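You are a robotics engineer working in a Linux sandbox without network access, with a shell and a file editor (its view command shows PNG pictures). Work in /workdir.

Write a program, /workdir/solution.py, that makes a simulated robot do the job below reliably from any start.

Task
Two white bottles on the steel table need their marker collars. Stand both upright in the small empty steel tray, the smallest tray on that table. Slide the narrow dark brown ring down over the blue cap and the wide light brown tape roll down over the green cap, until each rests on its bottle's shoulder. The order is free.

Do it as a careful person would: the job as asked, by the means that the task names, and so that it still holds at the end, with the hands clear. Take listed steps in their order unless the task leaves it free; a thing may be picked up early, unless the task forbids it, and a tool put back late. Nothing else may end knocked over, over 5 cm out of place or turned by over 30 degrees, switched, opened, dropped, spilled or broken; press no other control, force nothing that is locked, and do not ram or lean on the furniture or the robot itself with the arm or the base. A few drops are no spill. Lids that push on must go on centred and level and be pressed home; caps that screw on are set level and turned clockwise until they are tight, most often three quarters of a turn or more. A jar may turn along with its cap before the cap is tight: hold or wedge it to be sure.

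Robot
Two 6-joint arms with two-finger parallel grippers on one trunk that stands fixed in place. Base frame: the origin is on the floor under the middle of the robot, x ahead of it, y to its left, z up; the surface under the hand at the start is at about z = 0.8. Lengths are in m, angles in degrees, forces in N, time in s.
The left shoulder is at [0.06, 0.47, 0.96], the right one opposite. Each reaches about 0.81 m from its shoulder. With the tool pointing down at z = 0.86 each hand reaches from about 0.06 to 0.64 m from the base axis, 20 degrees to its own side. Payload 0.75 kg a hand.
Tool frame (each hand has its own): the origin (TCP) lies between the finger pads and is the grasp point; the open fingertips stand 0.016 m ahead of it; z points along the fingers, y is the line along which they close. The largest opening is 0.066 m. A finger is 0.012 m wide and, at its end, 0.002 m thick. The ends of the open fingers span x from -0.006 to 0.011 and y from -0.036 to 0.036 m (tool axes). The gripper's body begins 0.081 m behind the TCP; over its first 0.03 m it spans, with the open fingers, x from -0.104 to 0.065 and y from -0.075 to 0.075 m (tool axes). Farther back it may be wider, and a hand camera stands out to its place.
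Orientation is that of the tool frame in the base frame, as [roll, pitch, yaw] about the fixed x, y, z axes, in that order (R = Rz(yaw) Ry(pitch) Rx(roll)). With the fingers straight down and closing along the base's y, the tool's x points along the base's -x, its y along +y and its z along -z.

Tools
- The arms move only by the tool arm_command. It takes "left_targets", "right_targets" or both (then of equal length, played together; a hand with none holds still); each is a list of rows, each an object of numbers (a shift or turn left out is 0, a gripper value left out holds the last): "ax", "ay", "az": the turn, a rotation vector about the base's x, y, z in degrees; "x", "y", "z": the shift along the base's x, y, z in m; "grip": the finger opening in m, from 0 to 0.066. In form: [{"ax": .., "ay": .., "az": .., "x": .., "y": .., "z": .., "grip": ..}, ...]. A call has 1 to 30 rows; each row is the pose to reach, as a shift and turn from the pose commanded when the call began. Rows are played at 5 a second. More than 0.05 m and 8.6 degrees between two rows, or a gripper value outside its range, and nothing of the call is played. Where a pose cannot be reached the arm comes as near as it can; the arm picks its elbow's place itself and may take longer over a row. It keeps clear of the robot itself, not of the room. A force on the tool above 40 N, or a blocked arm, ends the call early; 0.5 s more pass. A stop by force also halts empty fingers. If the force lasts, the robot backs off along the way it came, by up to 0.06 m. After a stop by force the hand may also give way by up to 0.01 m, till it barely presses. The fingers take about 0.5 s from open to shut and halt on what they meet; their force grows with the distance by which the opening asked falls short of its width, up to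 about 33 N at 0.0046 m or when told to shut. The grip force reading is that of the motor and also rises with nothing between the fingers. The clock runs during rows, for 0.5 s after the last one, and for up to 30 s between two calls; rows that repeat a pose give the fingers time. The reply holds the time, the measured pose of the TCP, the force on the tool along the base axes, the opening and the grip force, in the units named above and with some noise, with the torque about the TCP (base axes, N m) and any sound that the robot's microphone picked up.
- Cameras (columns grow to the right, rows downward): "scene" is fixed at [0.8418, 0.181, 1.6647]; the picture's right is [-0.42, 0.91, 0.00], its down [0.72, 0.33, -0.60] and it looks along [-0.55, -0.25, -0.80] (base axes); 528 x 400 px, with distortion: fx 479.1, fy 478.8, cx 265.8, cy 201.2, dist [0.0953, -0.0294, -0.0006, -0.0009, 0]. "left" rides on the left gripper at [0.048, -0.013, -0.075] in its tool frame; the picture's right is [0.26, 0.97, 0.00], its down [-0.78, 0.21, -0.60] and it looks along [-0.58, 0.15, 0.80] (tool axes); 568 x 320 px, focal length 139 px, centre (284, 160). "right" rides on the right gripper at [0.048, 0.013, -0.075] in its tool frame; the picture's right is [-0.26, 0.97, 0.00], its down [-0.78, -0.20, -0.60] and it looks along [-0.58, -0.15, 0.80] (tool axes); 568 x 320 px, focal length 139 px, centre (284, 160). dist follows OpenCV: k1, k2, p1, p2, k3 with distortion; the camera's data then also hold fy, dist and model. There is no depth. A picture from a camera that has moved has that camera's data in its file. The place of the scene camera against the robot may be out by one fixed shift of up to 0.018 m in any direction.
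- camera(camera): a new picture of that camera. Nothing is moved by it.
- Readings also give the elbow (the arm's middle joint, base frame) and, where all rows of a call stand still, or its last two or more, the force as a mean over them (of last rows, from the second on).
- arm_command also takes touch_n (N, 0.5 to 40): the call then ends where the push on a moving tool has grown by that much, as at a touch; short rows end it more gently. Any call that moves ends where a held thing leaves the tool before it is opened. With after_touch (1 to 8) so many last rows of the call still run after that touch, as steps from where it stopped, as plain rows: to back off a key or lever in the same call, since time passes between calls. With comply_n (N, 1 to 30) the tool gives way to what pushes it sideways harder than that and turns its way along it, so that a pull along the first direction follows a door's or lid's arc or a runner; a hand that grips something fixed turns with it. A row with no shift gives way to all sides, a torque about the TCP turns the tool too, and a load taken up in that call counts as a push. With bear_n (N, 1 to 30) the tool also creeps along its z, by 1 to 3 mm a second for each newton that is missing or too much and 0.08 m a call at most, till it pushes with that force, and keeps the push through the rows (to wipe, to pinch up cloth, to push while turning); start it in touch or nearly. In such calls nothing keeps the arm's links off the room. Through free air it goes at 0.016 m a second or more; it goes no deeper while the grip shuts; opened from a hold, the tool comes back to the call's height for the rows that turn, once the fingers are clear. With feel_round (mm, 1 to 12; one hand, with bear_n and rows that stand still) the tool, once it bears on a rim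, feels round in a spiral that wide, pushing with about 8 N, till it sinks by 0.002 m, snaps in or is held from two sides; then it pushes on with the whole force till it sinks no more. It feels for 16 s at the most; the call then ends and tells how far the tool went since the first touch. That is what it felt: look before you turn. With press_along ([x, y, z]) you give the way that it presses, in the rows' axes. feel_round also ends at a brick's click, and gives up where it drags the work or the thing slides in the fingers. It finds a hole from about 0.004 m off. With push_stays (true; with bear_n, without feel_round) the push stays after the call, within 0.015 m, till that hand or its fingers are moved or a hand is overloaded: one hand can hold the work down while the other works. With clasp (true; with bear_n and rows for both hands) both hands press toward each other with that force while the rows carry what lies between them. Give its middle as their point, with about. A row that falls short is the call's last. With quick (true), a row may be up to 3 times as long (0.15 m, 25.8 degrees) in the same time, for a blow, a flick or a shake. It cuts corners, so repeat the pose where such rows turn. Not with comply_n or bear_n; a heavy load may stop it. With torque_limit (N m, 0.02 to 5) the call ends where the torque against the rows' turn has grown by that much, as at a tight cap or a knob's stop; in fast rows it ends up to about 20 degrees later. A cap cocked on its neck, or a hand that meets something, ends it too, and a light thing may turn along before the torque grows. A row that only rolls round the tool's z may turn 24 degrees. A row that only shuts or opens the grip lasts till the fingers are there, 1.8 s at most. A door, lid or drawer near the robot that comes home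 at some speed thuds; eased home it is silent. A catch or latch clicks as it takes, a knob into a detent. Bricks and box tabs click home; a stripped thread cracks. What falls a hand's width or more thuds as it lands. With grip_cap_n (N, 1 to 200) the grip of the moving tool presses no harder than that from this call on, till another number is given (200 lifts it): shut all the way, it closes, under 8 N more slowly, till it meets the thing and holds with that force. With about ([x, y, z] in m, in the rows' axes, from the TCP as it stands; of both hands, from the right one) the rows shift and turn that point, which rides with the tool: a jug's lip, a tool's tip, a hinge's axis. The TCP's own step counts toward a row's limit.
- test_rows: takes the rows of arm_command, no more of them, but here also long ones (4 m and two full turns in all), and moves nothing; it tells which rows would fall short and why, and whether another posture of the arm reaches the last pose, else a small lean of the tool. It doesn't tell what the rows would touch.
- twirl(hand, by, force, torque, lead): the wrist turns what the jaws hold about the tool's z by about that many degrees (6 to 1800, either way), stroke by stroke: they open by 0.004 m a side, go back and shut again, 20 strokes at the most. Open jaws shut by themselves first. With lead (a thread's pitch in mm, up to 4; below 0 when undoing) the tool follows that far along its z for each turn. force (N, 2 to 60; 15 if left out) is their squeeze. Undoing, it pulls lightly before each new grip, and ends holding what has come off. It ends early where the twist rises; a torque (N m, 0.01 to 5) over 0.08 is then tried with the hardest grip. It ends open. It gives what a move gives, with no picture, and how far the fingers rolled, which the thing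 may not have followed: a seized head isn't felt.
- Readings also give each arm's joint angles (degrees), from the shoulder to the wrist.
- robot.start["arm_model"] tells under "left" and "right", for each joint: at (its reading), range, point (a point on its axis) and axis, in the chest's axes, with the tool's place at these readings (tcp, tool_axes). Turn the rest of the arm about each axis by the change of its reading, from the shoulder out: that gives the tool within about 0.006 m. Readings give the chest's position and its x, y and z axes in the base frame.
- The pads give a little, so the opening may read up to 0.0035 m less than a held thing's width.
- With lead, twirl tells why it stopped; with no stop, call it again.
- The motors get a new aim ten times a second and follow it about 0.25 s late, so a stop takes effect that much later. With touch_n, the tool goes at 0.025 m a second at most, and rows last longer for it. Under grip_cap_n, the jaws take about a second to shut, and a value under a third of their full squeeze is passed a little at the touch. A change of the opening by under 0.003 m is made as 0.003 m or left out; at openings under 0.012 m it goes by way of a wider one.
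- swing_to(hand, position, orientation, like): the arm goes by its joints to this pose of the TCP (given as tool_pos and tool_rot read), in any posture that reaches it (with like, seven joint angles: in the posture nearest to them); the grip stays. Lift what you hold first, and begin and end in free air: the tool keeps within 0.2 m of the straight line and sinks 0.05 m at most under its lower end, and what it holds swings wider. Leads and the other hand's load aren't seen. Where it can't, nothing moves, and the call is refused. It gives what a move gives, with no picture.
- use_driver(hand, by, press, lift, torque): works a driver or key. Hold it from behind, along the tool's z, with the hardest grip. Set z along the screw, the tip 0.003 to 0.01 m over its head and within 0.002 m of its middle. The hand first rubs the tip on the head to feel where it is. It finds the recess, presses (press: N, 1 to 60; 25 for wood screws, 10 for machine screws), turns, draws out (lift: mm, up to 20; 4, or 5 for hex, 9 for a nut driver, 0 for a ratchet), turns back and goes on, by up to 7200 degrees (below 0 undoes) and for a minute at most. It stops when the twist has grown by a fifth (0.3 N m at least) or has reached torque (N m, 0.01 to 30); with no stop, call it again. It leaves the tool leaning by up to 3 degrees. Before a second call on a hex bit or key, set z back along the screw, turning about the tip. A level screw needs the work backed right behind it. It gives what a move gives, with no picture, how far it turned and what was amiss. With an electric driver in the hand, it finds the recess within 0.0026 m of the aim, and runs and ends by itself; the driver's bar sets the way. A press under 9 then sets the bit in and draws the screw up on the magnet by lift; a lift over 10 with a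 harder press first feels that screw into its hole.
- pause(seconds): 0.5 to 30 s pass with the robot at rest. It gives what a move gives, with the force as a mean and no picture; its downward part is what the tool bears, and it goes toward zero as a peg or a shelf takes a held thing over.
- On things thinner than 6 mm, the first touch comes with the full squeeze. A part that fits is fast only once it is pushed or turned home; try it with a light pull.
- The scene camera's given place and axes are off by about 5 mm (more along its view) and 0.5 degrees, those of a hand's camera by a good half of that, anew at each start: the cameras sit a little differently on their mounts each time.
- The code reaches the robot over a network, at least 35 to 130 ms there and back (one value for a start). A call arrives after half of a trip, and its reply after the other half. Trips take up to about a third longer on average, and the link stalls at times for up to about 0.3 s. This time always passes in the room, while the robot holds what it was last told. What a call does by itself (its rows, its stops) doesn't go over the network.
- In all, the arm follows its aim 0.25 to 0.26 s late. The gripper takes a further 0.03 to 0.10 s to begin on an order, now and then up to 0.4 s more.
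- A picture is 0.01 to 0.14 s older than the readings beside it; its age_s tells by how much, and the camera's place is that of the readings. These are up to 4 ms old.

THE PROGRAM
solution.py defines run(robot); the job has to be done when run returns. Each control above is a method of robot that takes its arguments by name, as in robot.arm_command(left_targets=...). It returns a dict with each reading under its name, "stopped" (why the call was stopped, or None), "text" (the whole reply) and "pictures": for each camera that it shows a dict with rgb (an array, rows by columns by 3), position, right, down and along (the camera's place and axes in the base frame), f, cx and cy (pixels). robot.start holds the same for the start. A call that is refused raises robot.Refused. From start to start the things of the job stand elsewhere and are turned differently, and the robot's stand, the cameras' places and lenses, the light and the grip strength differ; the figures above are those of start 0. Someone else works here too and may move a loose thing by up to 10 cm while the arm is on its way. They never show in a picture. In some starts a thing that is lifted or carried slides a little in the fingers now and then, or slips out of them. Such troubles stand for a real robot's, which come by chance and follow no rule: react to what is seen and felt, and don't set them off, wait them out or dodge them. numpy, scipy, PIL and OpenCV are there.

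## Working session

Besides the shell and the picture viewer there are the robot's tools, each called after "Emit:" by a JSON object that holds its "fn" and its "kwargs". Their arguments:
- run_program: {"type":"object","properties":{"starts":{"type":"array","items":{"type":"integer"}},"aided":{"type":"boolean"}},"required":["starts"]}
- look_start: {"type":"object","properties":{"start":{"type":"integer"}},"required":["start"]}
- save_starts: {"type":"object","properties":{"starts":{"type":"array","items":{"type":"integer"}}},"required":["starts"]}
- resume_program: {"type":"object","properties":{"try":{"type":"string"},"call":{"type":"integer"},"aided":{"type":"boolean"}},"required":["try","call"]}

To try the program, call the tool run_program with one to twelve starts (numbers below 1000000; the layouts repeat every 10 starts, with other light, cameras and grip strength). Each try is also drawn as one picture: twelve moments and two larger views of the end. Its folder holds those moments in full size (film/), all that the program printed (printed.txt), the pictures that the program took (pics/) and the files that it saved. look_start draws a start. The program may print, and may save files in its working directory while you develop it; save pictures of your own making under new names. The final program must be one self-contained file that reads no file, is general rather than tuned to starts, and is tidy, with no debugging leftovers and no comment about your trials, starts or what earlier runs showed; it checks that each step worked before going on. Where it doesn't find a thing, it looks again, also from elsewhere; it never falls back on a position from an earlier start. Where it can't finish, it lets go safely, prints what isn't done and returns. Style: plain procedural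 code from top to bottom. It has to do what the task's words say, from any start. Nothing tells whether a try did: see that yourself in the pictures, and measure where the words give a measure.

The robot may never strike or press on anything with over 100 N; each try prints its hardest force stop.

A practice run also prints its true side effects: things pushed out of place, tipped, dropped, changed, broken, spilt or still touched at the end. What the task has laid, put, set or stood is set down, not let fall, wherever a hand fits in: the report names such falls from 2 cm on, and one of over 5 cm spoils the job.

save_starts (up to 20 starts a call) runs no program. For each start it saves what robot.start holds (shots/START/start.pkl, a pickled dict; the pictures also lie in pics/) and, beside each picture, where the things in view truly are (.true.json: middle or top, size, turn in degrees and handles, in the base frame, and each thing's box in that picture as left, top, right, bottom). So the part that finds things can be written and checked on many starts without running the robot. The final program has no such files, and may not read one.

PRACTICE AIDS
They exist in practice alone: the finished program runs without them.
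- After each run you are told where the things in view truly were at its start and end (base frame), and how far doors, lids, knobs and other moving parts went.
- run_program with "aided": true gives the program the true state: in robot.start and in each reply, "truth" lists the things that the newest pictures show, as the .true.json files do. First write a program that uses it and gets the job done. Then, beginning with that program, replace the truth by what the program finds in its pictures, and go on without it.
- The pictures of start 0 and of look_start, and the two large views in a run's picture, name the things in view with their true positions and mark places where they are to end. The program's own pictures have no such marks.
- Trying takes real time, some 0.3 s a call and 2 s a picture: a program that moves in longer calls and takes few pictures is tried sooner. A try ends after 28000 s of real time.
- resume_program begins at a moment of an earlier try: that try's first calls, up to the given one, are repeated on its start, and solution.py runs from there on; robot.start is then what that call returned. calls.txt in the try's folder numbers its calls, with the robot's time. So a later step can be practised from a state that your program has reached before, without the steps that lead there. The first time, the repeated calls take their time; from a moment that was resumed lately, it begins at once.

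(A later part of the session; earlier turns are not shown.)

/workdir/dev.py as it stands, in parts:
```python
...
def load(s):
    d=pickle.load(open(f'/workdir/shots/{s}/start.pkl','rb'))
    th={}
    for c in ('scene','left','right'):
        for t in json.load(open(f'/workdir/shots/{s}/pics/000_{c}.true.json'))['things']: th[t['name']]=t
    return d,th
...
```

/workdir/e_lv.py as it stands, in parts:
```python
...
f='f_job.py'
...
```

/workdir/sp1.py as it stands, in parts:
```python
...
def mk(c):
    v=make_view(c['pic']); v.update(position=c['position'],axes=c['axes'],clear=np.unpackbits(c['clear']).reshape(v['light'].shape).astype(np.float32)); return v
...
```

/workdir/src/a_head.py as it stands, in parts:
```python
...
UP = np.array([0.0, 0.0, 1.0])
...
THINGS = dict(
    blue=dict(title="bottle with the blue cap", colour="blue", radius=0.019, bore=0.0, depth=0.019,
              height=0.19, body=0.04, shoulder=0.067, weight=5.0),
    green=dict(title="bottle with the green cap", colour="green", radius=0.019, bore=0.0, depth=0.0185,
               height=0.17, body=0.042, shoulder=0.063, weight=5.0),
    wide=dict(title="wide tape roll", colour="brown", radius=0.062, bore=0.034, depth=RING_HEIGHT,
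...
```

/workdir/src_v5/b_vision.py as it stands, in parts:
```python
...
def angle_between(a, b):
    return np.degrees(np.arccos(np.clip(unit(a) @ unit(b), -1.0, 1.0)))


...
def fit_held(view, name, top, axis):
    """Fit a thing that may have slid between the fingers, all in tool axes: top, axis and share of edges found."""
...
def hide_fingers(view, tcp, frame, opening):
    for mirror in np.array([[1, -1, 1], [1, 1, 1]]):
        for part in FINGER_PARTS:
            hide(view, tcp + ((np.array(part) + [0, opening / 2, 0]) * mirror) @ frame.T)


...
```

View /workdir/v/z.png

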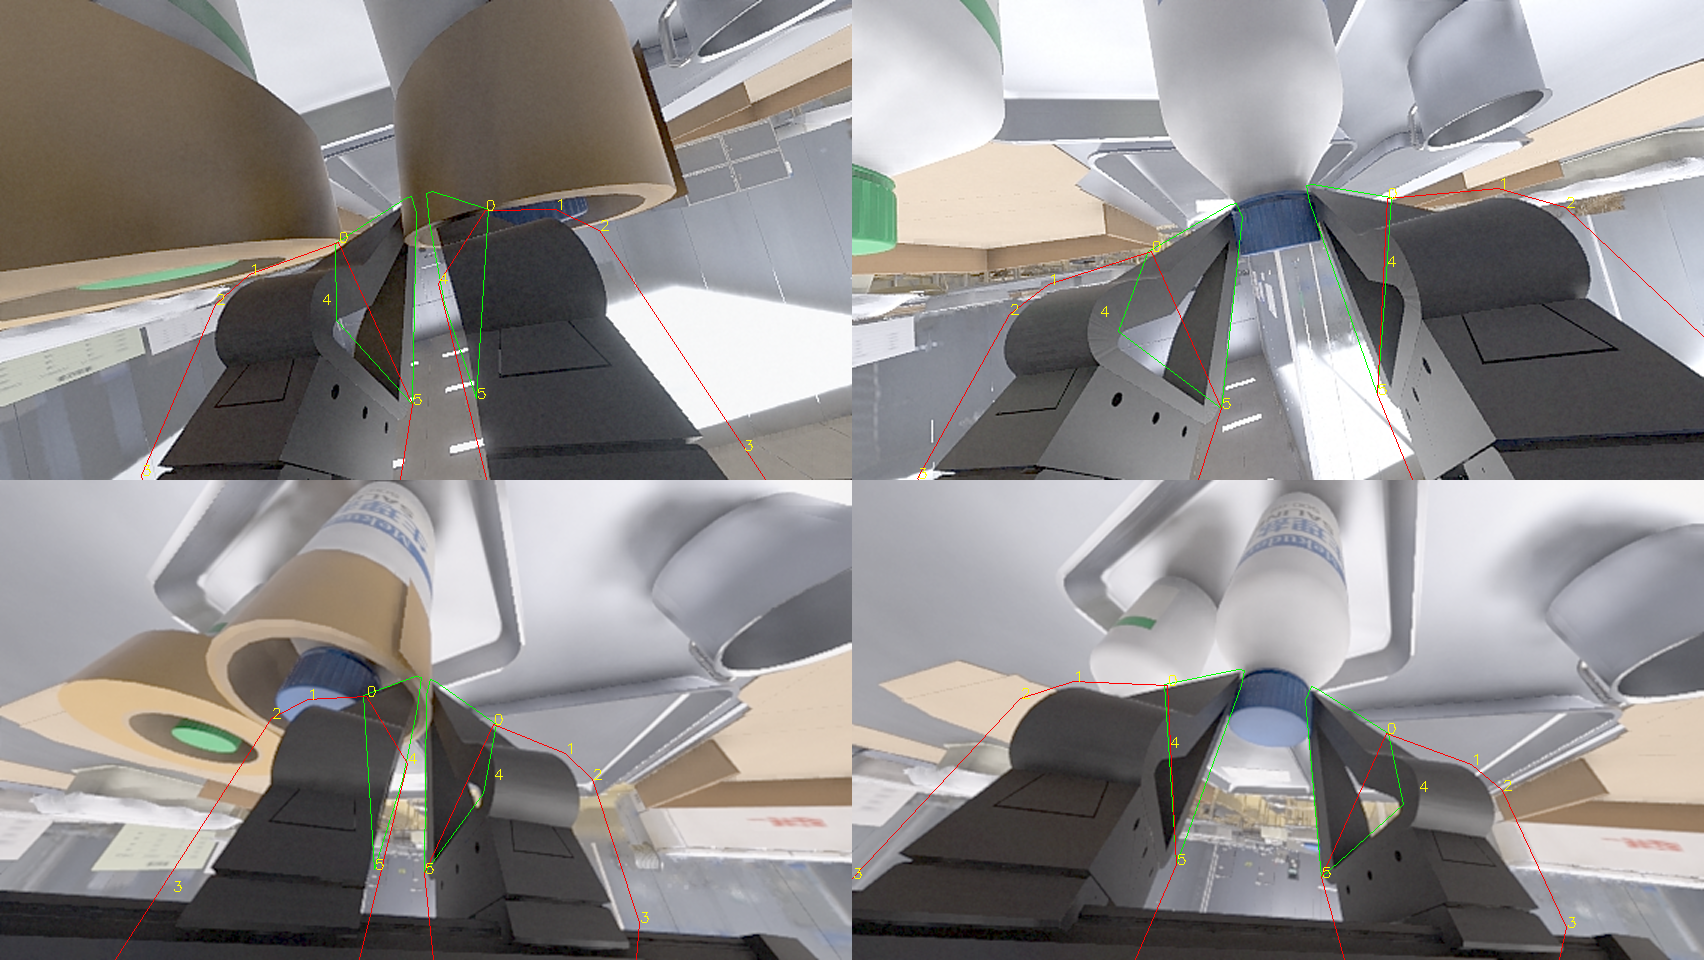

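```bash
cd /workdir && export OMP_NUM_THREADS=1 OPENBLAS_NUM_THREADS=1 && cat > hd4.py <<'E'
from sp1 import *
from multiprocessing import Pool
def one(f):
    out=[]; prev=None
    for c in pickle.load(open(f,'rb')):
        if c['name'] not in sys.argv[1].split(','): continue
        v=mk(c); v['clear'][:]=1; hide_fingers(v,np.zeros(3),np.eye(3),c['width'])
        if prev is None or not np.allclose(prev['res'][0],c['top']): cur=(c['top'],c['axis'])
        r=fit_held(v,c['name'],*cur); prev=c
        if r[2]>0.3: cur=r[:2]
        if c['true']:
            T=c['true'].get('tilt',0); out.append((f[6:-4],c['i'],c['name'],T,angle_between(c['frame']@c['res'][1],UP)-T,angle_between(c['frame']@cur[1],UP)-T,c['res'][2],r[2],1000*np.linalg.norm(cur[0]-c['res'][0]),angle_between(cur[1],c['res'][1])))
    return out
R=sum(Pool(2).map(one,sorted(glob.glob('helds/*.pkl'))),[])
for n in THINGS:
    a=np.array([r[3:] for r in R if r[2]==n])
    if len(a): print(n,len(a),'tilt err old',np.percentile(abs(a[:,1]),[50,90,99,100]),'new',np.percentile(abs(a[:,2]),[50,90,99,100]),'share old',100*np.percentile(a[:,3],[0,5,50]),'new',100*np.percentile(a[:,4],[0,5,50]))
for r in R:
    if max(abs(r[4]),abs(r[5]))>3 or r[8]>3 or r[9]>4: print(*r[:4],'err old %.0f new %.0f share %.2f %.2f moved %.0f mm %.0f deg'%r[4:])
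E
time python3 hd4.py narrow,wide,blue,green
```

```text
blue 205 tilt err old [0.9 2.5 6.8 8.9] new [1.  2.5 4.1 4.3] share old [67.8 72.6 82.2] new [68.4 73.3 82. ]
green 208 tilt err old [0.8 2.3 2.9 3.7] new [0.8 2.3 2.9 3.7] share old [67.8 71.9 81. ] new [68.2 71.3 81.3]
wide 348 tilt err old [0.7 1.8 2.8 3.4] new [0.7 1.8 2.8 3.4] share old [41.  46.  55.9] new [43.5 49.7 62.1]
narrow 289 tilt err old [ 0.5  1.1  8.4 11.6] new [0.4 0.9 2.1 5.5] share old [36.  50.9 87. ] new [58.4 73.8 94.2]
017_start21 43 green 1 err old 1 new 0 share 0.77 0.73 moved 3 mm 3 deg
017_start27 36 blue 1 err old 4 new 4 share 0.94 0.88 moved 0 mm 0 deg
017_start27 38 blue 4 err old -3 new -3 share 0.91 0.87 moved 0 mm 0 deg
017_start44 38 blue 1 err old 1 new 0 share 0.86 0.84 moved 4 mm 2 deg
017_start44 42 blue 2 err old 0 new -2 share 0.85 0.82 moved 4 mm 2 deg
017_start47 36 blue 2 err old 7 new 2 share 0.87 0.86 moved 2 mm 5 deg
017_start47 38 blue 9 err old -8 new -4 share 0.90 0.86 moved 2 mm 5 deg
017_start47 42 blue 9 err old -9 new -4 share 0.87 0.85 moved 2 mm 5 deg
017_start49 17 green 3 err old -0 new -2 share 0.79 0.72 moved 4 mm 3 deg
017_start53 38 blue 4 err old -0 new -2 share 0.78 0.83 moved 5 mm 2 deg
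017_start53 42 blue 4 err old -0 new -4 share 0.78 0.82 moved 6 mm 3 deg
019_start63 42 blue 4 err old -3 new -3 share 0.80 0.80 moved 0 mm 0 deg
019_start63 60 wide 1 err old 3 new 3 share 0.46 0.51 moved 0 mm 0 deg
019_start65 102 narrow 3 err old 5 new 5 share 0.61 0.58 moved 1 mm 1 deg
019_start65 104 narrow 3 err old 1 new 5 share 0.67 0.58 moved 1 mm 3 deg
019_start69 159 narrow 1 err old 3 new 2 share 0.62 0.64 moved 2 mm 2 deg
019_start72 104 narrow 3 err old -2 new 1 share 0.42 0.78 moved 3 mm 4 deg
019_start72 106 narrow 2 err old 1 new 0 share 0.48 0.78 moved 4 mm 4 deg
019_start73 44 blue 4 err old -3 new -3 share 0.79 0.79 moved 0 mm 0 deg
019_start74 15 green 0 err old 4 new 4 share 0.74 0.74 moved 0 mm 0 deg
019_start75 36 blue 1 err old 3 new 3 share 0.73 0.74 moved 0 mm 0 deg
031_start52 157 narrow 11 err old -4 new -4 share 0.70 0.95 moved 0 mm 0 deg
031_start544 15 green 1 err old -1 new 2 share 0.73 0.69 moved 4 mm 3 deg
031_start63 42 blue 4 err old -3 new -3 share 0.80 0.79 moved 0 mm 0 deg
031_start63 74 wide 1 err old 3 new 3 share 0.56 0.53 moved 0 mm 0 deg
031_start73 41 green 4 err old -4 new -4 share 0.70 0.70 moved 0 mm 0 deg
038_start20002 120 narrow 3 err old -3 new 1 share 0.43 0.82 moved 3 mm 4 deg
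038_start20002 122 narrow 3 err old 8 new -0 share 0.64 0.82 moved 8 mm 12 deg
038_start20002 124 narrow 10 err old -8 new 0 share 0.62 0.82 moved 8 mm 13 deg
038_start20002 127 narrow 12 err old -12 new 0 share 0.45 0.88 moved 8 mm 12 deg
038_start20002 129 narrow 12 err old -12 new -0 share 0.65 0.84 moved 8 mm 12 deg
038_start20002 131 narrow 12 err old -11 new -0 share 0.60 0.86 moved 7 mm 12 deg
real	2m24.707s
user	4m39.888s
sys	0m2.014s
```

```bash
cd /workdir && cat mk.sh && ./mk.sh final && wc -l solution.py && awk 'length>120' solution.py | wc -l && python -m pyflakes solution.py; grep -n -i -E "DEV|trial|debug|start [0-9]|earlier run|truth|open\(|imwrite|pickle" solution.py; diff final_v2.py solution.py
```

```text
#!/bin/bash
cd /workdir
if [ "$1" = final ]; then cat src/[a-y]_*.py | grep -v '# DEV' > solution.py; else cat src/[a-y]_*.py wrap.py > solution.py; fi
python3 -m py_compile solution.py && wc -l solution.py
1247 solution.py
1247 solution.py
0
40,41c40,41
<     [(0.016, 0.02, -0.022), (0.019, 0.036, -0.029), (0.021, 0.05, -0.04), (0.021, 0.052, -0.055),
<      (0.021, 0.006, -0.055), (-0.028, 0.006, -0.055), (-0.02, 0.008, -0.09), (-0.01, 0.07, -0.08)]]
---
>     [(0.016, 0.02, -0.022), (0.0265, 0.028, -0.044), (0.026, 0.031, -0.051), (0.017, 0.031, -0.073),
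>      (0.025, 0.006, -0.055), (-0.028, 0.006, -0.055), (-0.02, 0.008, -0.09), (-0.01, 0.045, -0.085)]]
673c673,674
<         top, axis, share = fit_thing(view, name, top, UP, 0.03, 3)
---
>         fits = [fit_thing(view, name, guess, UP, 0.03, 3) for guess in (top, near)]
>         top, axis, share = max(fits, key=lambda fit: fit[2])
760c761
<     likely = [rough] * int(score > 0.6) + [place_of(state, name)] * (name in state["axes"])
---
>     likely = [rough] * int(score > 0.9) + [place_of(state, name)] * (name in state["axes"])
770c771,772
<         if score + share > 1.8 and (in_tray(state, top) or not on_a_bottle(name, top)):
---
>         standing = angle_between(axis, UP) < 10
>         if score + share > (1.8 if standing else 2.1) and (in_tray(state, top) or not on_a_bottle(name, top)):
772c774
<             if angle_between(axis, UP) < 10:
---
>             if standing:
python3.13: No module named pyflakes
```

```bash
cd /workdir && sed -n 1,420p solution.py
```

```text
"""Stand two bottles in the small steel tray and slide a marker collar over each cap."""
from contextlib import suppress
from itertools import product

import cv2
import numpy as np
from scipy.spatial.transform import Rotation

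UP = np.array([0.0, 0.0, 1.0])
HANDS = ("left", "right")

# Sizes of the things (m) and their weights (N).
TABLE_Z = 0.8
TRAY_HALF = np.array([0.162, 0.122])
TRAY_CORNER = 0.032
TRAY_FLOOR_HALF = np.array([0.143, 0.103])
TRAY_RIM = 0.042
TRAY_FLOOR = 0.004
RING_HEIGHT = 0.048
# A thing's place is the middle of its top face; "radius" and "depth" describe its coloured part.
THINGS = dict(
    blue=dict(title="bottle with the blue cap", colour="blue", radius=0.019, bore=0.0, depth=0.019,
              height=0.19, body=0.04, shoulder=0.067, weight=5.0),
    green=dict(title="bottle with the green cap", colour="green", radius=0.019, bore=0.0, depth=0.0185,
               height=0.17, body=0.042, shoulder=0.063, weight=5.0),
    wide=dict(title="wide tape roll", colour="brown", radius=0.062, bore=0.034, depth=RING_HEIGHT,
              height=RING_HEIGHT, body=0.062, weight=2.0),
    narrow=dict(title="narrow ring", colour="brown", radius=0.041, bore=0.036, depth=RING_HEIGHT,
                height=RING_HEIGHT, body=0.041, weight=0.3))
# Mix of red, green and blue that falls when going outward over an edge of each colour.
CONTRAST = dict(blue=(-1, 0, 1), green=(-0.6, 1, -0.4), brown=(1, 0, -1), black=(-0.3, -0.4, -0.3))

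# A finger in tool axes, with y counted outward from its pad: its two straight edges with their
# outward sides, and the corners of its wedge and of its knuckle.
FINGER_EDGES = [((0.0076, 0.0049, 0.014), (0.0153, 0.0197, -0.022), (1, 1, 0)),
                ((-0.003, 0.0008, 0.014), (-0.0257, 0.0069, -0.05), (-1, -1, 0))]
FINGER_PARTS = [
    [(0.007, 0.0, 0.021), (0.007, 0.003, 0.021), (-0.002, 0.0, 0.021), (0.016, 0.003, -0.022),
     (0.016, 0.021, -0.022), (-0.028, 0.006, -0.055), (0.02, 0.006, -0.055)],
    [(0.016, 0.02, -0.022), (0.0265, 0.028, -0.044), (0.026, 0.031, -0.051), (0.017, 0.031, -0.073),
     (0.025, 0.006, -0.055), (-0.028, 0.006, -0.055), (-0.02, 0.008, -0.09), (-0.01, 0.045, -0.085)]]

# The arms.
SHOULDERS = dict(left=np.array([0.06, 0.47, 0.96]), right=np.array([0.06, -0.47, 0.96]))
UPPER_ARM, FOREARM, HAND_LENGTH = 0.306, 0.3, 0.2
OPEN = 0.066
# Limits on the grip (N): none, and one under which a bottle swivels between the pads.
FULL_GRIP, SWIVEL_GRIP = 200, 9
PARKED = np.array([0.19, 0.0, 0.17])
TRAVEL_Z = 1.075
BASE_FRONT, BASE_TOP = 0.19, 0.85
# The hand's camera and points on the gripper's rail, motor and wrist, in tool axes.
CAMERA_PLACE = np.array([0.048, 0.0, -0.075])
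GRIPPER_BODY = np.array(
    [(x, y, z) for x in (-0.035, 0.015, 0.065) for y in np.linspace(-0.085, 0.085, 5) for z in (-0.081, -0.125)]
    + [(x, y, z) for x in (-0.12, -0.075) for y in (-0.03, 0.03) for z in (-0.081, -0.14)]
    + [(x, y, z) for x in (-0.04, 0.04) for y in (-0.04, 0.04) for z in (-0.17, -0.22)])

# Where each camera's six errors and each thing's place lie in the estimate that is kept of them all.
SLOTS = dict(left=slice(0, 6), right=slice(6, 12), scene=slice(12, 18), blue=slice(18, 21),
             green=slice(21, 24), narrow=slice(24, 27), wide=slice(27, 30), tray=slice(30, 33))
JOINT_ERRORS = np.radians([1.2, 0.7, 0.9, 1.6, 2.7, 2.2])
SCENE_ERRORS = np.array([0.008, 0.008, 0.008, 0.012, 0.012, 0.012])

COLLARS = dict(narrow="blue", wide="green")
# How far a seated ring's top lies above its cap's top.
SEATS = dict(narrow=-0.003, wide=0.004)
# Places on the table that a hand looks down on when something is missing.
LOOKOUTS = [np.array([x, y, TABLE_Z]) for y in (0.1, -0.1, 0.4, -0.4) for x in (0.52, 0.3)]
LOOKOUT_Z = 1.11
# Stops on the way to a grasp: height over it, length of a row, radius of the search and allowed miss.
HOVER = 0.08
APPROACH = ((HOVER, 0.03, 0.05, 0.025), (0.035, 0.015, 0.025, 0.007), (0.0, 0.012, 0.015, 0.004))
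MAX_FAILURES = 8
MAX_ROUNDS = 30
MAX_STRAIN = 30


# ---------------------------------------------------------------- geometry

def unit(v):
    return v / np.maximum(np.linalg.norm(v, axis=-1, keepdims=True), 1e-9)


def turn(rotvec_degrees):
    return Rotation.from_rotvec(rotvec_degrees, degrees=True).as_matrix()


def ramp(value, low, high):
    return np.clip((value - low) / (high - low), 0.0, 1.0)


def angle_between(a, b):
    return np.degrees(np.arccos(np.clip(unit(a) @ unit(b), -1.0, 1.0)))


def turn_onto(a, b, part=1.0):
    """The shortest turn from one direction onto another, or a part of that turn."""
    return turn(part * angle_between(a, b) * unit(np.cross(a, b)))


def flat(v):
    return v * [1.0, 1.0, 0.0]


def at_height(point, z):
    return np.array([point[0], point[1], z])


def cylinder(top, axis, radius, height):
    """Points round both ends of a cylinder."""
    rim = top + radius * turn_onto(UP, axis) @ turn(np.arange(0, 360, 15)[:, None] * UP) @ [1.0, 0.0, 0.0]
    return np.vstack([rim, rim - height * axis])


# ---------------------------------------------------------------- pictures

def make_view(picture):
    """A picture's camera data with its white-balanced colours and a 0..1 map of each colour."""
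    rgb = cv2.GaussianBlur(np.asarray(picture["rgb"], np.float32), (0, 0), 0.7)
    high, low = rgb.max(axis=2), rgb.min(axis=2)
    grey = (low > 60) & (high < 245) & (high - low < 0.3 * high) & (rgb[..., 0] < 1.18 * rgb[..., 2])
    if grey.sum() > 500:
        cast = np.median(rgb[grey] / rgb[grey].mean(axis=1, keepdims=True), axis=0)
        rgb = rgb / cast * np.float32([0.98, 0.99, 1.03])
    r, g, b = rgb[..., 0], rgb[..., 1], rgb[..., 2]
    light = rgb.mean(axis=2)
    tint = (rgb.max(axis=2) - rgb.min(axis=2)) / (light + 15)
    return dict(
        position=np.array(picture["position"], float),
        axes=unit(np.array([picture["right"], picture["down"], picture["along"]], float)),
        focal=np.array([picture["f"], picture.get("fy", picture["f"])]),
        centre=np.array([picture["cx"], picture["cy"]]) - 0.5,
        dist=picture.get("dist"), rgb=rgb, light=light, clear=np.ones_like(light),
        blue=ramp((b - r) / (b + r + 12), 0.17, 0.3) * ramp((b - g) / (b + g + 12), 0.03, 0.1),
        green=ramp((g - np.maximum(r, b)) / (g + 12), 0.08, 0.2),
        brown=ramp((r - b) / (r + b + 12), 0.1, 0.28) * ramp((r - g) / (r + g + 12), 0.03, 0.08),
        warm=ramp((r - b) / (r + b + 12), -0.02, 0.1),
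        black=ramp(light, 75, 45) * ramp(tint, 0.45, 0.25))


def project(view, points):
    """Pixels of points; those behind or far beside the camera land outside the picture."""
    local = (points - view["position"]) @ view["axes"].T
    xy = np.clip(local[..., :2] / np.maximum(local[..., 2:], 1e-4), -8, 8)
    if view["dist"] is not None:
        k1, k2, p1, p2, k3 = view["dist"]
        x, y = xy[..., 0], xy[..., 1]
        rr = np.minimum(x * x + y * y, 1.5)
        gain = 1 + rr * (k1 + rr * (k2 + rr * k3))
        xy = np.stack([x * gain + 2 * p1 * x * y + p2 * (rr + 2 * x * x),
                       y * gain + 2 * p2 * x * y + p1 * (rr + 2 * y * y)], axis=-1)
    return xy * view["focal"] + view["centre"]


def sample(image, pixels):
    """Image values at a table of pixels; zero outside the picture."""
    pixels = np.asarray(pixels, np.float32)
    parts = [cv2.remap(image, pixels[i:i + 30000], None, cv2.INTER_LINEAR) for i in range(0, len(pixels), 30000)]
    return np.concatenate(parts)


def outline(view, name, tops, axes, grow=0.0, count=24):
    """For each of several poses of a thing, points round the silhouette of its coloured part."""
    thing, axes = THINGS[name], axes[..., None, :]
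    sight = tops[:, None] - view["position"]
    side = unit(np.cross(sight + 1e-6, axes))
    angles = (np.arange(count) + 0.5)[:, None] * 2 * np.pi / count
    away, aside = np.cos(angles) * np.cross(axes, side), np.sin(angles) * side
    behind = np.sum(away * sight, axis=-1, keepdims=True) + thing["radius"] > 0
    camera_depth = np.sum(sight * axes, axis=-1, keepdims=True)
    on_top = behind == (camera_depth < 0)
    side_on = (camera_depth > 0) & (camera_depth < thing["depth"])
    radial = aside + np.where(side_on & (np.cos(angles) > 0), -away, away)
    rise = np.where(on_top, grow / 2, -thing["depth"] - grow / 2)
    return tops[:, None] + (thing["radius"] + grow) * radial + rise * axes, radial, on_top


def match(view, name, tops, axes=UP):
    """How well (up to 1) the colours fit a thing in each of these poses."""
    thing = THINGS[name]
    colour = view[thing["colour"]]
    pixel = np.median(np.linalg.norm(tops - view["position"], axis=1)) / view["focal"][0]
    margin = 0.002 + 1.3 * pixel
    inner, radial, _ = outline(view, name, tops, axes, -min(margin, 0.004))
    outer = outline(view, name, tops, axes, margin + 0.003)[0]
    face = tops[:, None] + (thing["radius"] + thing["bore"]) / 2 * radial
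    inner, outer = project(view, np.hstack([inner, face])), project(view, outer)
    seen_in = sample(view["clear"], inner)
    seen_out = sample(view["clear"], outer)
    size = 2 * min(int(0.003 / pixel + 0.4), 4) + 1
    filled = sample(cv2.dilate(colour, np.ones((size, size), np.uint8)), inner)
    filled = (filled * seen_in).sum(axis=1) / (seen_in.sum(axis=1) + 1)
    spilt = (sample(colour, outer) * seen_out).sum(axis=1) / (seen_out.sum(axis=1) + 0.1)
    return (filled - spilt) * ramp(seen_in.mean(axis=1), 0.15, 0.7)


def search(view, name, top_z, near=None, within=0.0):
    """The best place of an upright thing with its top at this height, and its match."""
    xs, ys = np.meshgrid(np.arange(0.16, 0.85, 0.005), np.arange(-0.8, 0.8, 0.005))
    tops = np.stack([xs.ravel(), ys.ravel(), np.full(xs.size, top_z)], axis=1)
    if near is not None:
        tops = tops[np.linalg.norm(tops[:, :2] - near[:2], axis=1) < within]
    thing = THINGS[name]
    probes = (thing["radius"] + thing["bore"]) / 2 * np.array([[1, 0, 0], [0, 1, 0], [-1, 0, 0], [0, -1, 0]])
    if len(tops):
        tops = tops[sample(view[thing["colour"]], project(view, tops[:, None] + probes)).sum(axis=1) > 0.8]
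    if not len(tops):
        return None, 0.0
    scores = match(view, name, tops)
    return tops[scores.argmax()], scores.max()


def flanks(view, tops, axes, radius, depths, rises=0.0):
    """For each of several poses of a cylinder, the edges along both its flanks or, by these angles, up a dome."""
    sides = np.repeat([1.0, -1.0], len(depths))[:, None]
    depths, rises = (np.tile(values, 2)[:, None] for values in np.broadcast_arrays(depths, np.radians(rises)))
    axes = axes[:, None]
    middles = tops[:, None] - depths * axes
    across = np.cross(middles - view["position"] + 1e-6, axes)
    sine = radius - np.sin(rises) * np.sum((view["position"] - middles) * axes, axis=2, keepdims=True)
    sine = np.clip(sine / np.linalg.norm(np.cos(rises) * across, axis=2, keepdims=True), -1.0, 1.0)
    radial = sine * np.cross(unit(across), axes) + np.sqrt(1 - sine ** 2) * sides * unit(across)
    outward = np.cos(rises) * radial + np.sin(rises) * axes
    points = middles + radius * outward
    return points, unit(np.cross(points - view["position"], outward)), outward


def thing_edges(view, name, tops, axes, plain=False, count=64):
    """Points on a thing's visible edges, with their directions and outward sides; plain edges part no colours."""
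    thing, front = THINGS[name], slice(count // 3, 2 * count // 3)
    points, radial, on_top = outline(view, name, tops, axes, count=count)
    round_it = np.cross(axes[:, None], radial)
    edges = [(points, round_it, radial + np.where(on_top, 1.0, -1.0) * axes[:, None]),
             flanks(view, tops, axes, thing["radius"], np.linspace(0.15, 0.85, 6) * thing["depth"])]
    if thing["bore"]:
        edges.append((tops[:, None] + thing["bore"] * radial, round_it, -radial))
    elif plain:
        body, shoulder, height = (thing[size] for size in ("body", "shoulder", "height"))
        edges.append(flanks(view, tops, axes, body, np.full(8, shoulder), np.linspace(6, 40, 8)))
        edges.append(flanks(view, tops, axes, body, np.linspace(shoulder, height - 0.012, 16)))
    if plain:
        rim = (tops[:, None] + thing["radius"] * radial, round_it, radial - axes[:, None])
        edges.append([part[:, front] for part in rim])
    return [np.hstack(part) for part in zip(*edges)]


def body_edges(view, name, tops, axes):
    """For each of several poses of a bottle, points along its flanks, shoulder and foot, with their directions."""
    radius, shoulder, height = (THINGS[name][size] for size in ("body", "shoulder", "height"))
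    edges = [flanks(view, tops, axes, radius, np.linspace(shoulder, height - 0.012, 10))[:2]]
    axes = axes[:, None]
    dome, foot = tops[:, None] - shoulder * axes, tops[:, None] - (height - 0.002) * axes
    side = unit(np.cross(dome - view["position"] + 1e-6, axes))
    near = np.cross(side, axes) * np.sign(np.sum((view["position"] - foot) * axes, axis=2, keepdims=True))
    for middle, bulge, angles in ((dome, unit(np.cross(side, dome - view["position"])), np.r_[8:50:8, 132:175:8]),
                                  (foot, near, np.r_[15:170:15])):
        cos, sin = np.cos(np.radians(angles))[:, None], np.sin(np.radians(angles))[:, None]
        edges.append((middle + radius * (cos * side + sin * bulge), cos * bulge - sin * side))
    return [np.hstack(part) for part in zip(*edges)]


def edge_map(view, blur):
    """The strength of the picture's edges, by the cosine and sine of twice their direction."""
    gy, gx = np.gradient(np.log(view["rgb"] + 30), axis=(0, 1))
    energy = np.sum(gx * gx + gy * gy, axis=2, keepdims=True)
    lines = np.dstack([np.sum(gy * gy - gx * gx, axis=2), np.sum(-2 * gx * gy, axis=2)]) / (energy + 0.001)
    return cv2.GaussianBlur(lines * view["clear"][..., None], (0, 0), blur) * (0.5 + blur / 3)


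def edge_match(view, lines, name, tops, axes):
    """How well the edges fit a thing in each of these poses: up to 1, and as much again for a bottle's body."""
    parts = [thing_edges(view, name, tops, axes, name in COLLARS, 32)[:2]]
    if name not in COLLARS:
        parts.append(body_edges(view, name, tops, axes))
    score = 0.0
    for points, along in parts:
        pixels = project(view, points)
        dx, dy = unit(project(view, points + 1e-4 * along) - pixels).transpose(2, 0, 1)
        cos2, sin2 = sample(lines, pixels).transpose(2, 0, 1)
        score += np.mean(cos2 * (dx * dx - dy * dy) + sin2 * 2 * dx * dy, axis=1)
    return score


def settle(view, name, tops, axes, step):
    """Shift each of these poses of a thing sideways to where it fits the view best: the tops and their match."""
    around = np.array([(x, y, 0.0) for x in (0, -1, 1) for y in (0, -1, 1)])[:, None]
    for scale, blur in ((1.0, 3.0), (0.45, 2.0), (0.2, 1.3)):
        lines, tried = edge_map(view, blur), tops + scale * step * around
        scores = np.array([match(view, name, shifted, axes) + edge_match(view, lines, name, shifted, axes)
                           for shifted in tried])
        tops = tried[scores.argmax(axis=0), np.arange(len(tops))]
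    return tops, scores.max(axis=0)


def find_edges(view, colour, edges, reach, plain=False):
    """Pixel normals of model edges, the distances to the real edges along them, and the trust in each."""
    points, along, outward = edges
    pixels = project(view, points)
    normals = unit((project(view, points + 1e-4 * along) - pixels)[:, ::-1] * [1, -1])
    normals *= np.sign(np.sum(normals * (project(view, points + 1e-4 * outward) - pixels), axis=1))[:, None]
    steps = np.arange(-reach - 3, reach + 3.1, 0.5)
    lines = pixels[:, None] + steps[:, None] * normals[:, None]
    rgb, inside, clear = (sample(view[key], lines) for key in ("rgb", colour, "clear"))
    level = rgb @ np.float32(CONTRAST[colour])
    before, after = slice(0, -8), slice(8, None)
    slope = np.linalg.norm(rgb[:, 5:-3] - rgb[:, 3:-5], axis=2)
    drop = (level[:, before] - level[:, after]) / (np.abs(level[:, before]) + 10)
    gate = ramp(inside[:, before], 0.15, 0.6) * ramp(drop, 0.1, 0.4)
    if colour in COLLARS.values():
        gate *= 1 - 0.8 * sample(view[colour], lines[:, after] + normals[:, None])
    gate = np.maximum(gate, 0.7 * plain) * (clear[:, before] * clear[:, after] > 0.99)
    steps = steps[4:-4]
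    peak = (slope >= np.roll(slope, 1, axis=1)) & (slope > np.roll(slope, -1, axis=1)) & (np.abs(steps) <= reach)
    merit = peak * gate * slope / (slope + 10)
    best = np.clip((merit * (1 - 0.4 * (steps / reach) ** 2)).argmax(axis=1), 1, len(steps) - 2)
    rows = np.arange(len(points))
    left, mid, right = (slope[rows, best + k] for k in (-1, 0, 1))
    offsets = steps[best] + np.clip(0.25 * (right - left) / np.maximum(2 * mid - left - right, 1e-3), -0.5, 0.5)
    return normals, offsets, ramp(merit[rows, best], 0.12, 0.45), clear[:, clear.shape[1] // 2] > 0.99


def fit_edges(view, colour, edges_at, place, axis, play, tilt_play, reaches, plain=False):
    """Shift and tilt a model onto the picture's edges: its place, axis and share of edges found."""
    start, tilted = place, np.zeros(3)
    prior = np.diag(1 / np.r_[np.broadcast_to(play, 3), np.full(3, np.radians(tilt_play))] ** 2)
    for reach in reaches:
        edges = edges_at(place, axis)
        normals, offsets, trust, visible = find_edges(view, colour, edges, reach, plain)
        points = edges[0]
        motions = [np.tile(e, (len(points), 1)) for e in np.eye(3)] + [np.cross(e, points - place) for e in np.eye(3)]
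        pixels = project(view, points)
        slopes = np.stack([np.sum(normals * (project(view, points + 1e-5 * m) - pixels), axis=1) / 1e-5
                           for m in motions], axis=1)
        step = np.zeros(6)
        for spread in np.linspace(reach, max(0.5, reach / 5), 5):
            weights = trust / (1 + ((offsets - slopes @ step) / spread) ** 2) ** 2 / max(1.0, reach / 3) ** 2
            step = np.linalg.solve((slopes.T * weights) @ slopes + prior,
                                   (slopes.T * weights) @ offsets - prior @ np.r_[place - start, tilted])
        place, tilted, axis = place + step[:3], tilted + step[3:], turn(np.degrees(step[3:])) @ axis
    agreeing = (trust > 0.3) & (np.abs(offsets - slopes @ step) < 1.2)
    return place, axis, agreeing.sum() / max(visible.sum(), 0.5 * len(points))


def fit_thing(view, name, top, axis=UP, play=0.02, tilt_play=0.5, reaches=(8, 6, 4, 3, 2), plain=False):
    return fit_edges(view, THINGS[name]["colour"],
                     lambda p, a: [part[0] for part in thing_edges(view, name, p[None], a[None], plain)],
                     top, axis, play, tilt_play, reaches, plain)


def fit_held(view, name, top, axis):
    """Fit a thing that may have slid between the fingers, all in tool axes: top, axis and share of edges found."""
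    view = dict(view, brown=view["warm"])
    fits = []
    for x, tilt, z in ((0, 0, 0), (5, 0, 0), (-5, 0, 0), (0, 0, 6), (0, 0, -6), (0, 10, 0), (0, -10, 0)):
        rough = fit_thing(view, name, top + [x / 1000, 0, z / 1000], turn([0, tilt, 0]) @ axis,
                          [0.008, 0.002, 0.008], 8, (24, 20, 16, 12, 10, 8, 6, 4, 3))
        fits.append(fit_thing(view, name, rough[0], rough[1], [0.002, 0.001, 0.002], 2, (6, 4, 3, 2), True))
    return max(fits, key=lambda fit: fit[2] - 10 * np.linalg.norm(fit[0] - top) - angle_between(fit[1], axis) / 200)


def finger_edges(tcp, frame, opening):
    edges = []
    for mirror in np.array([[1, -1, 1], [1, 1, 1]]):
        for tip, root, outward in FINGER_EDGES:
            line = tcp + ((np.linspace(tip, root, 16) + [0, opening / 2, 0]) * mirror) @ frame.T
            edges.append(np.broadcast_arrays(line, unit(line[1] - line[0]), frame @ (mirror * outward)))
    return [np.vstack(part) for part in zip(*edges)]


def hide(view, points, margin=2):
    """Mark what lies behind the hull of these points as not seen."""
    hull = cv2.convexHull(np.round(project(view, points)).astype(np.int32))
    cv2.fillConvexPoly(view["clear"], hull, 0.0)
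    cv2.polylines(view["clear"], [hull], True, 0.0, 2 * margin)


def hide_fingers(view, tcp, frame, opening):
    for mirror in np.array([[1, -1, 1], [1, 1, 1]]):
        for part in FINGER_PARTS:
            hide(view, tcp + ((np.array(part) + [0, opening / 2, 0]) * mirror) @ frame.T)


def tray_rim(yaw):
    """Points round the tray's rim, from its middle, and the direction of the rim's normal at each."""
    points, normals = [], []
    for k in range(4):
        out, along = TRAY_HALF[k % 2], TRAY_HALF[1 - k % 2] - TRAY_CORNER
        bend = np.radians(np.arange(5, 90, 10))
        side = [(out, t) for t in np.arange(-along, along, 0.008)]
        corner = np.column_stack([out - TRAY_CORNER * (1 - np.cos(bend)), along + TRAY_CORNER * np.sin(bend)])
        points.append(np.vstack([side, corner]) @ turn([0, 0, yaw + 90 * k])[:2, :2].T)
        normals.append(np.r_[np.zeros(len(side)), bend] + np.radians(yaw + 90 * k))
    return np.vstack(points), np.concatenate(normals)


def search_tray(view, middle, span, yaws):
    """The best fit of the small tray's rim to the picture's fine lines: middle, yaw and match."""
    cell, border = 0.003, 70
    half = np.ceil(np.array(span) / cell).astype(int) + border
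    cells = np.dstack(np.meshgrid(np.arange(0, 2 * half[0] + 1, 0.5), np.arange(0, 2 * half[1] + 1, 0.5)))
    plane = np.dstack([middle + (cells - half) * cell, np.full(cells.shape[:2], TABLE_Z + TRAY_RIM)])
    pixels = project(view, plane)
    shade = np.log(sample(view["light"], pixels) + 30)
    shade = cv2.GaussianBlur(shade, (0, 0), 0.7) - cv2.GaussianBlur(shade, (0, 0), 2.5)
    plain = view["clear"] * (1 - np.maximum.reduce([view["brown"], view["blue"], view["green"]]))
    seen = cv2.erode(sample(plain, pixels), np.ones((9, 9), np.uint8))
    gy, gx = np.gradient(shade)
    cos2, sin2, energy = (cv2.GaussianBlur(m, (0, 0), 2) for m in (gx * gx - gy * gy, 2 * gx * gy, gx * gx + gy * gy))
    if seen.max() < 0.5:
        return None, 0.0, 0.0
    grain = 3 * np.median(energy[seen > 0.5]) + 4e-6
    scale = seen / (0.7 * energy + 0.4 * cv2.GaussianBlur(energy, (0, 0), 6) + grain)
    cos2, sin2 = (cos2 * scale)[::2, ::2].copy(), (sin2 * scale)[::2, ::2].copy()
    best = (None, 0.0, 0.0)
    for yaw in yaws:
        points, normals = tray_rim(yaw)
        columns, rows = (np.round(points / cell).astype(int) + border).T
        score = 0
        for lines, expected in ((cos2, np.cos(2 * normals)), (sin2, np.sin(2 * normals))):
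```

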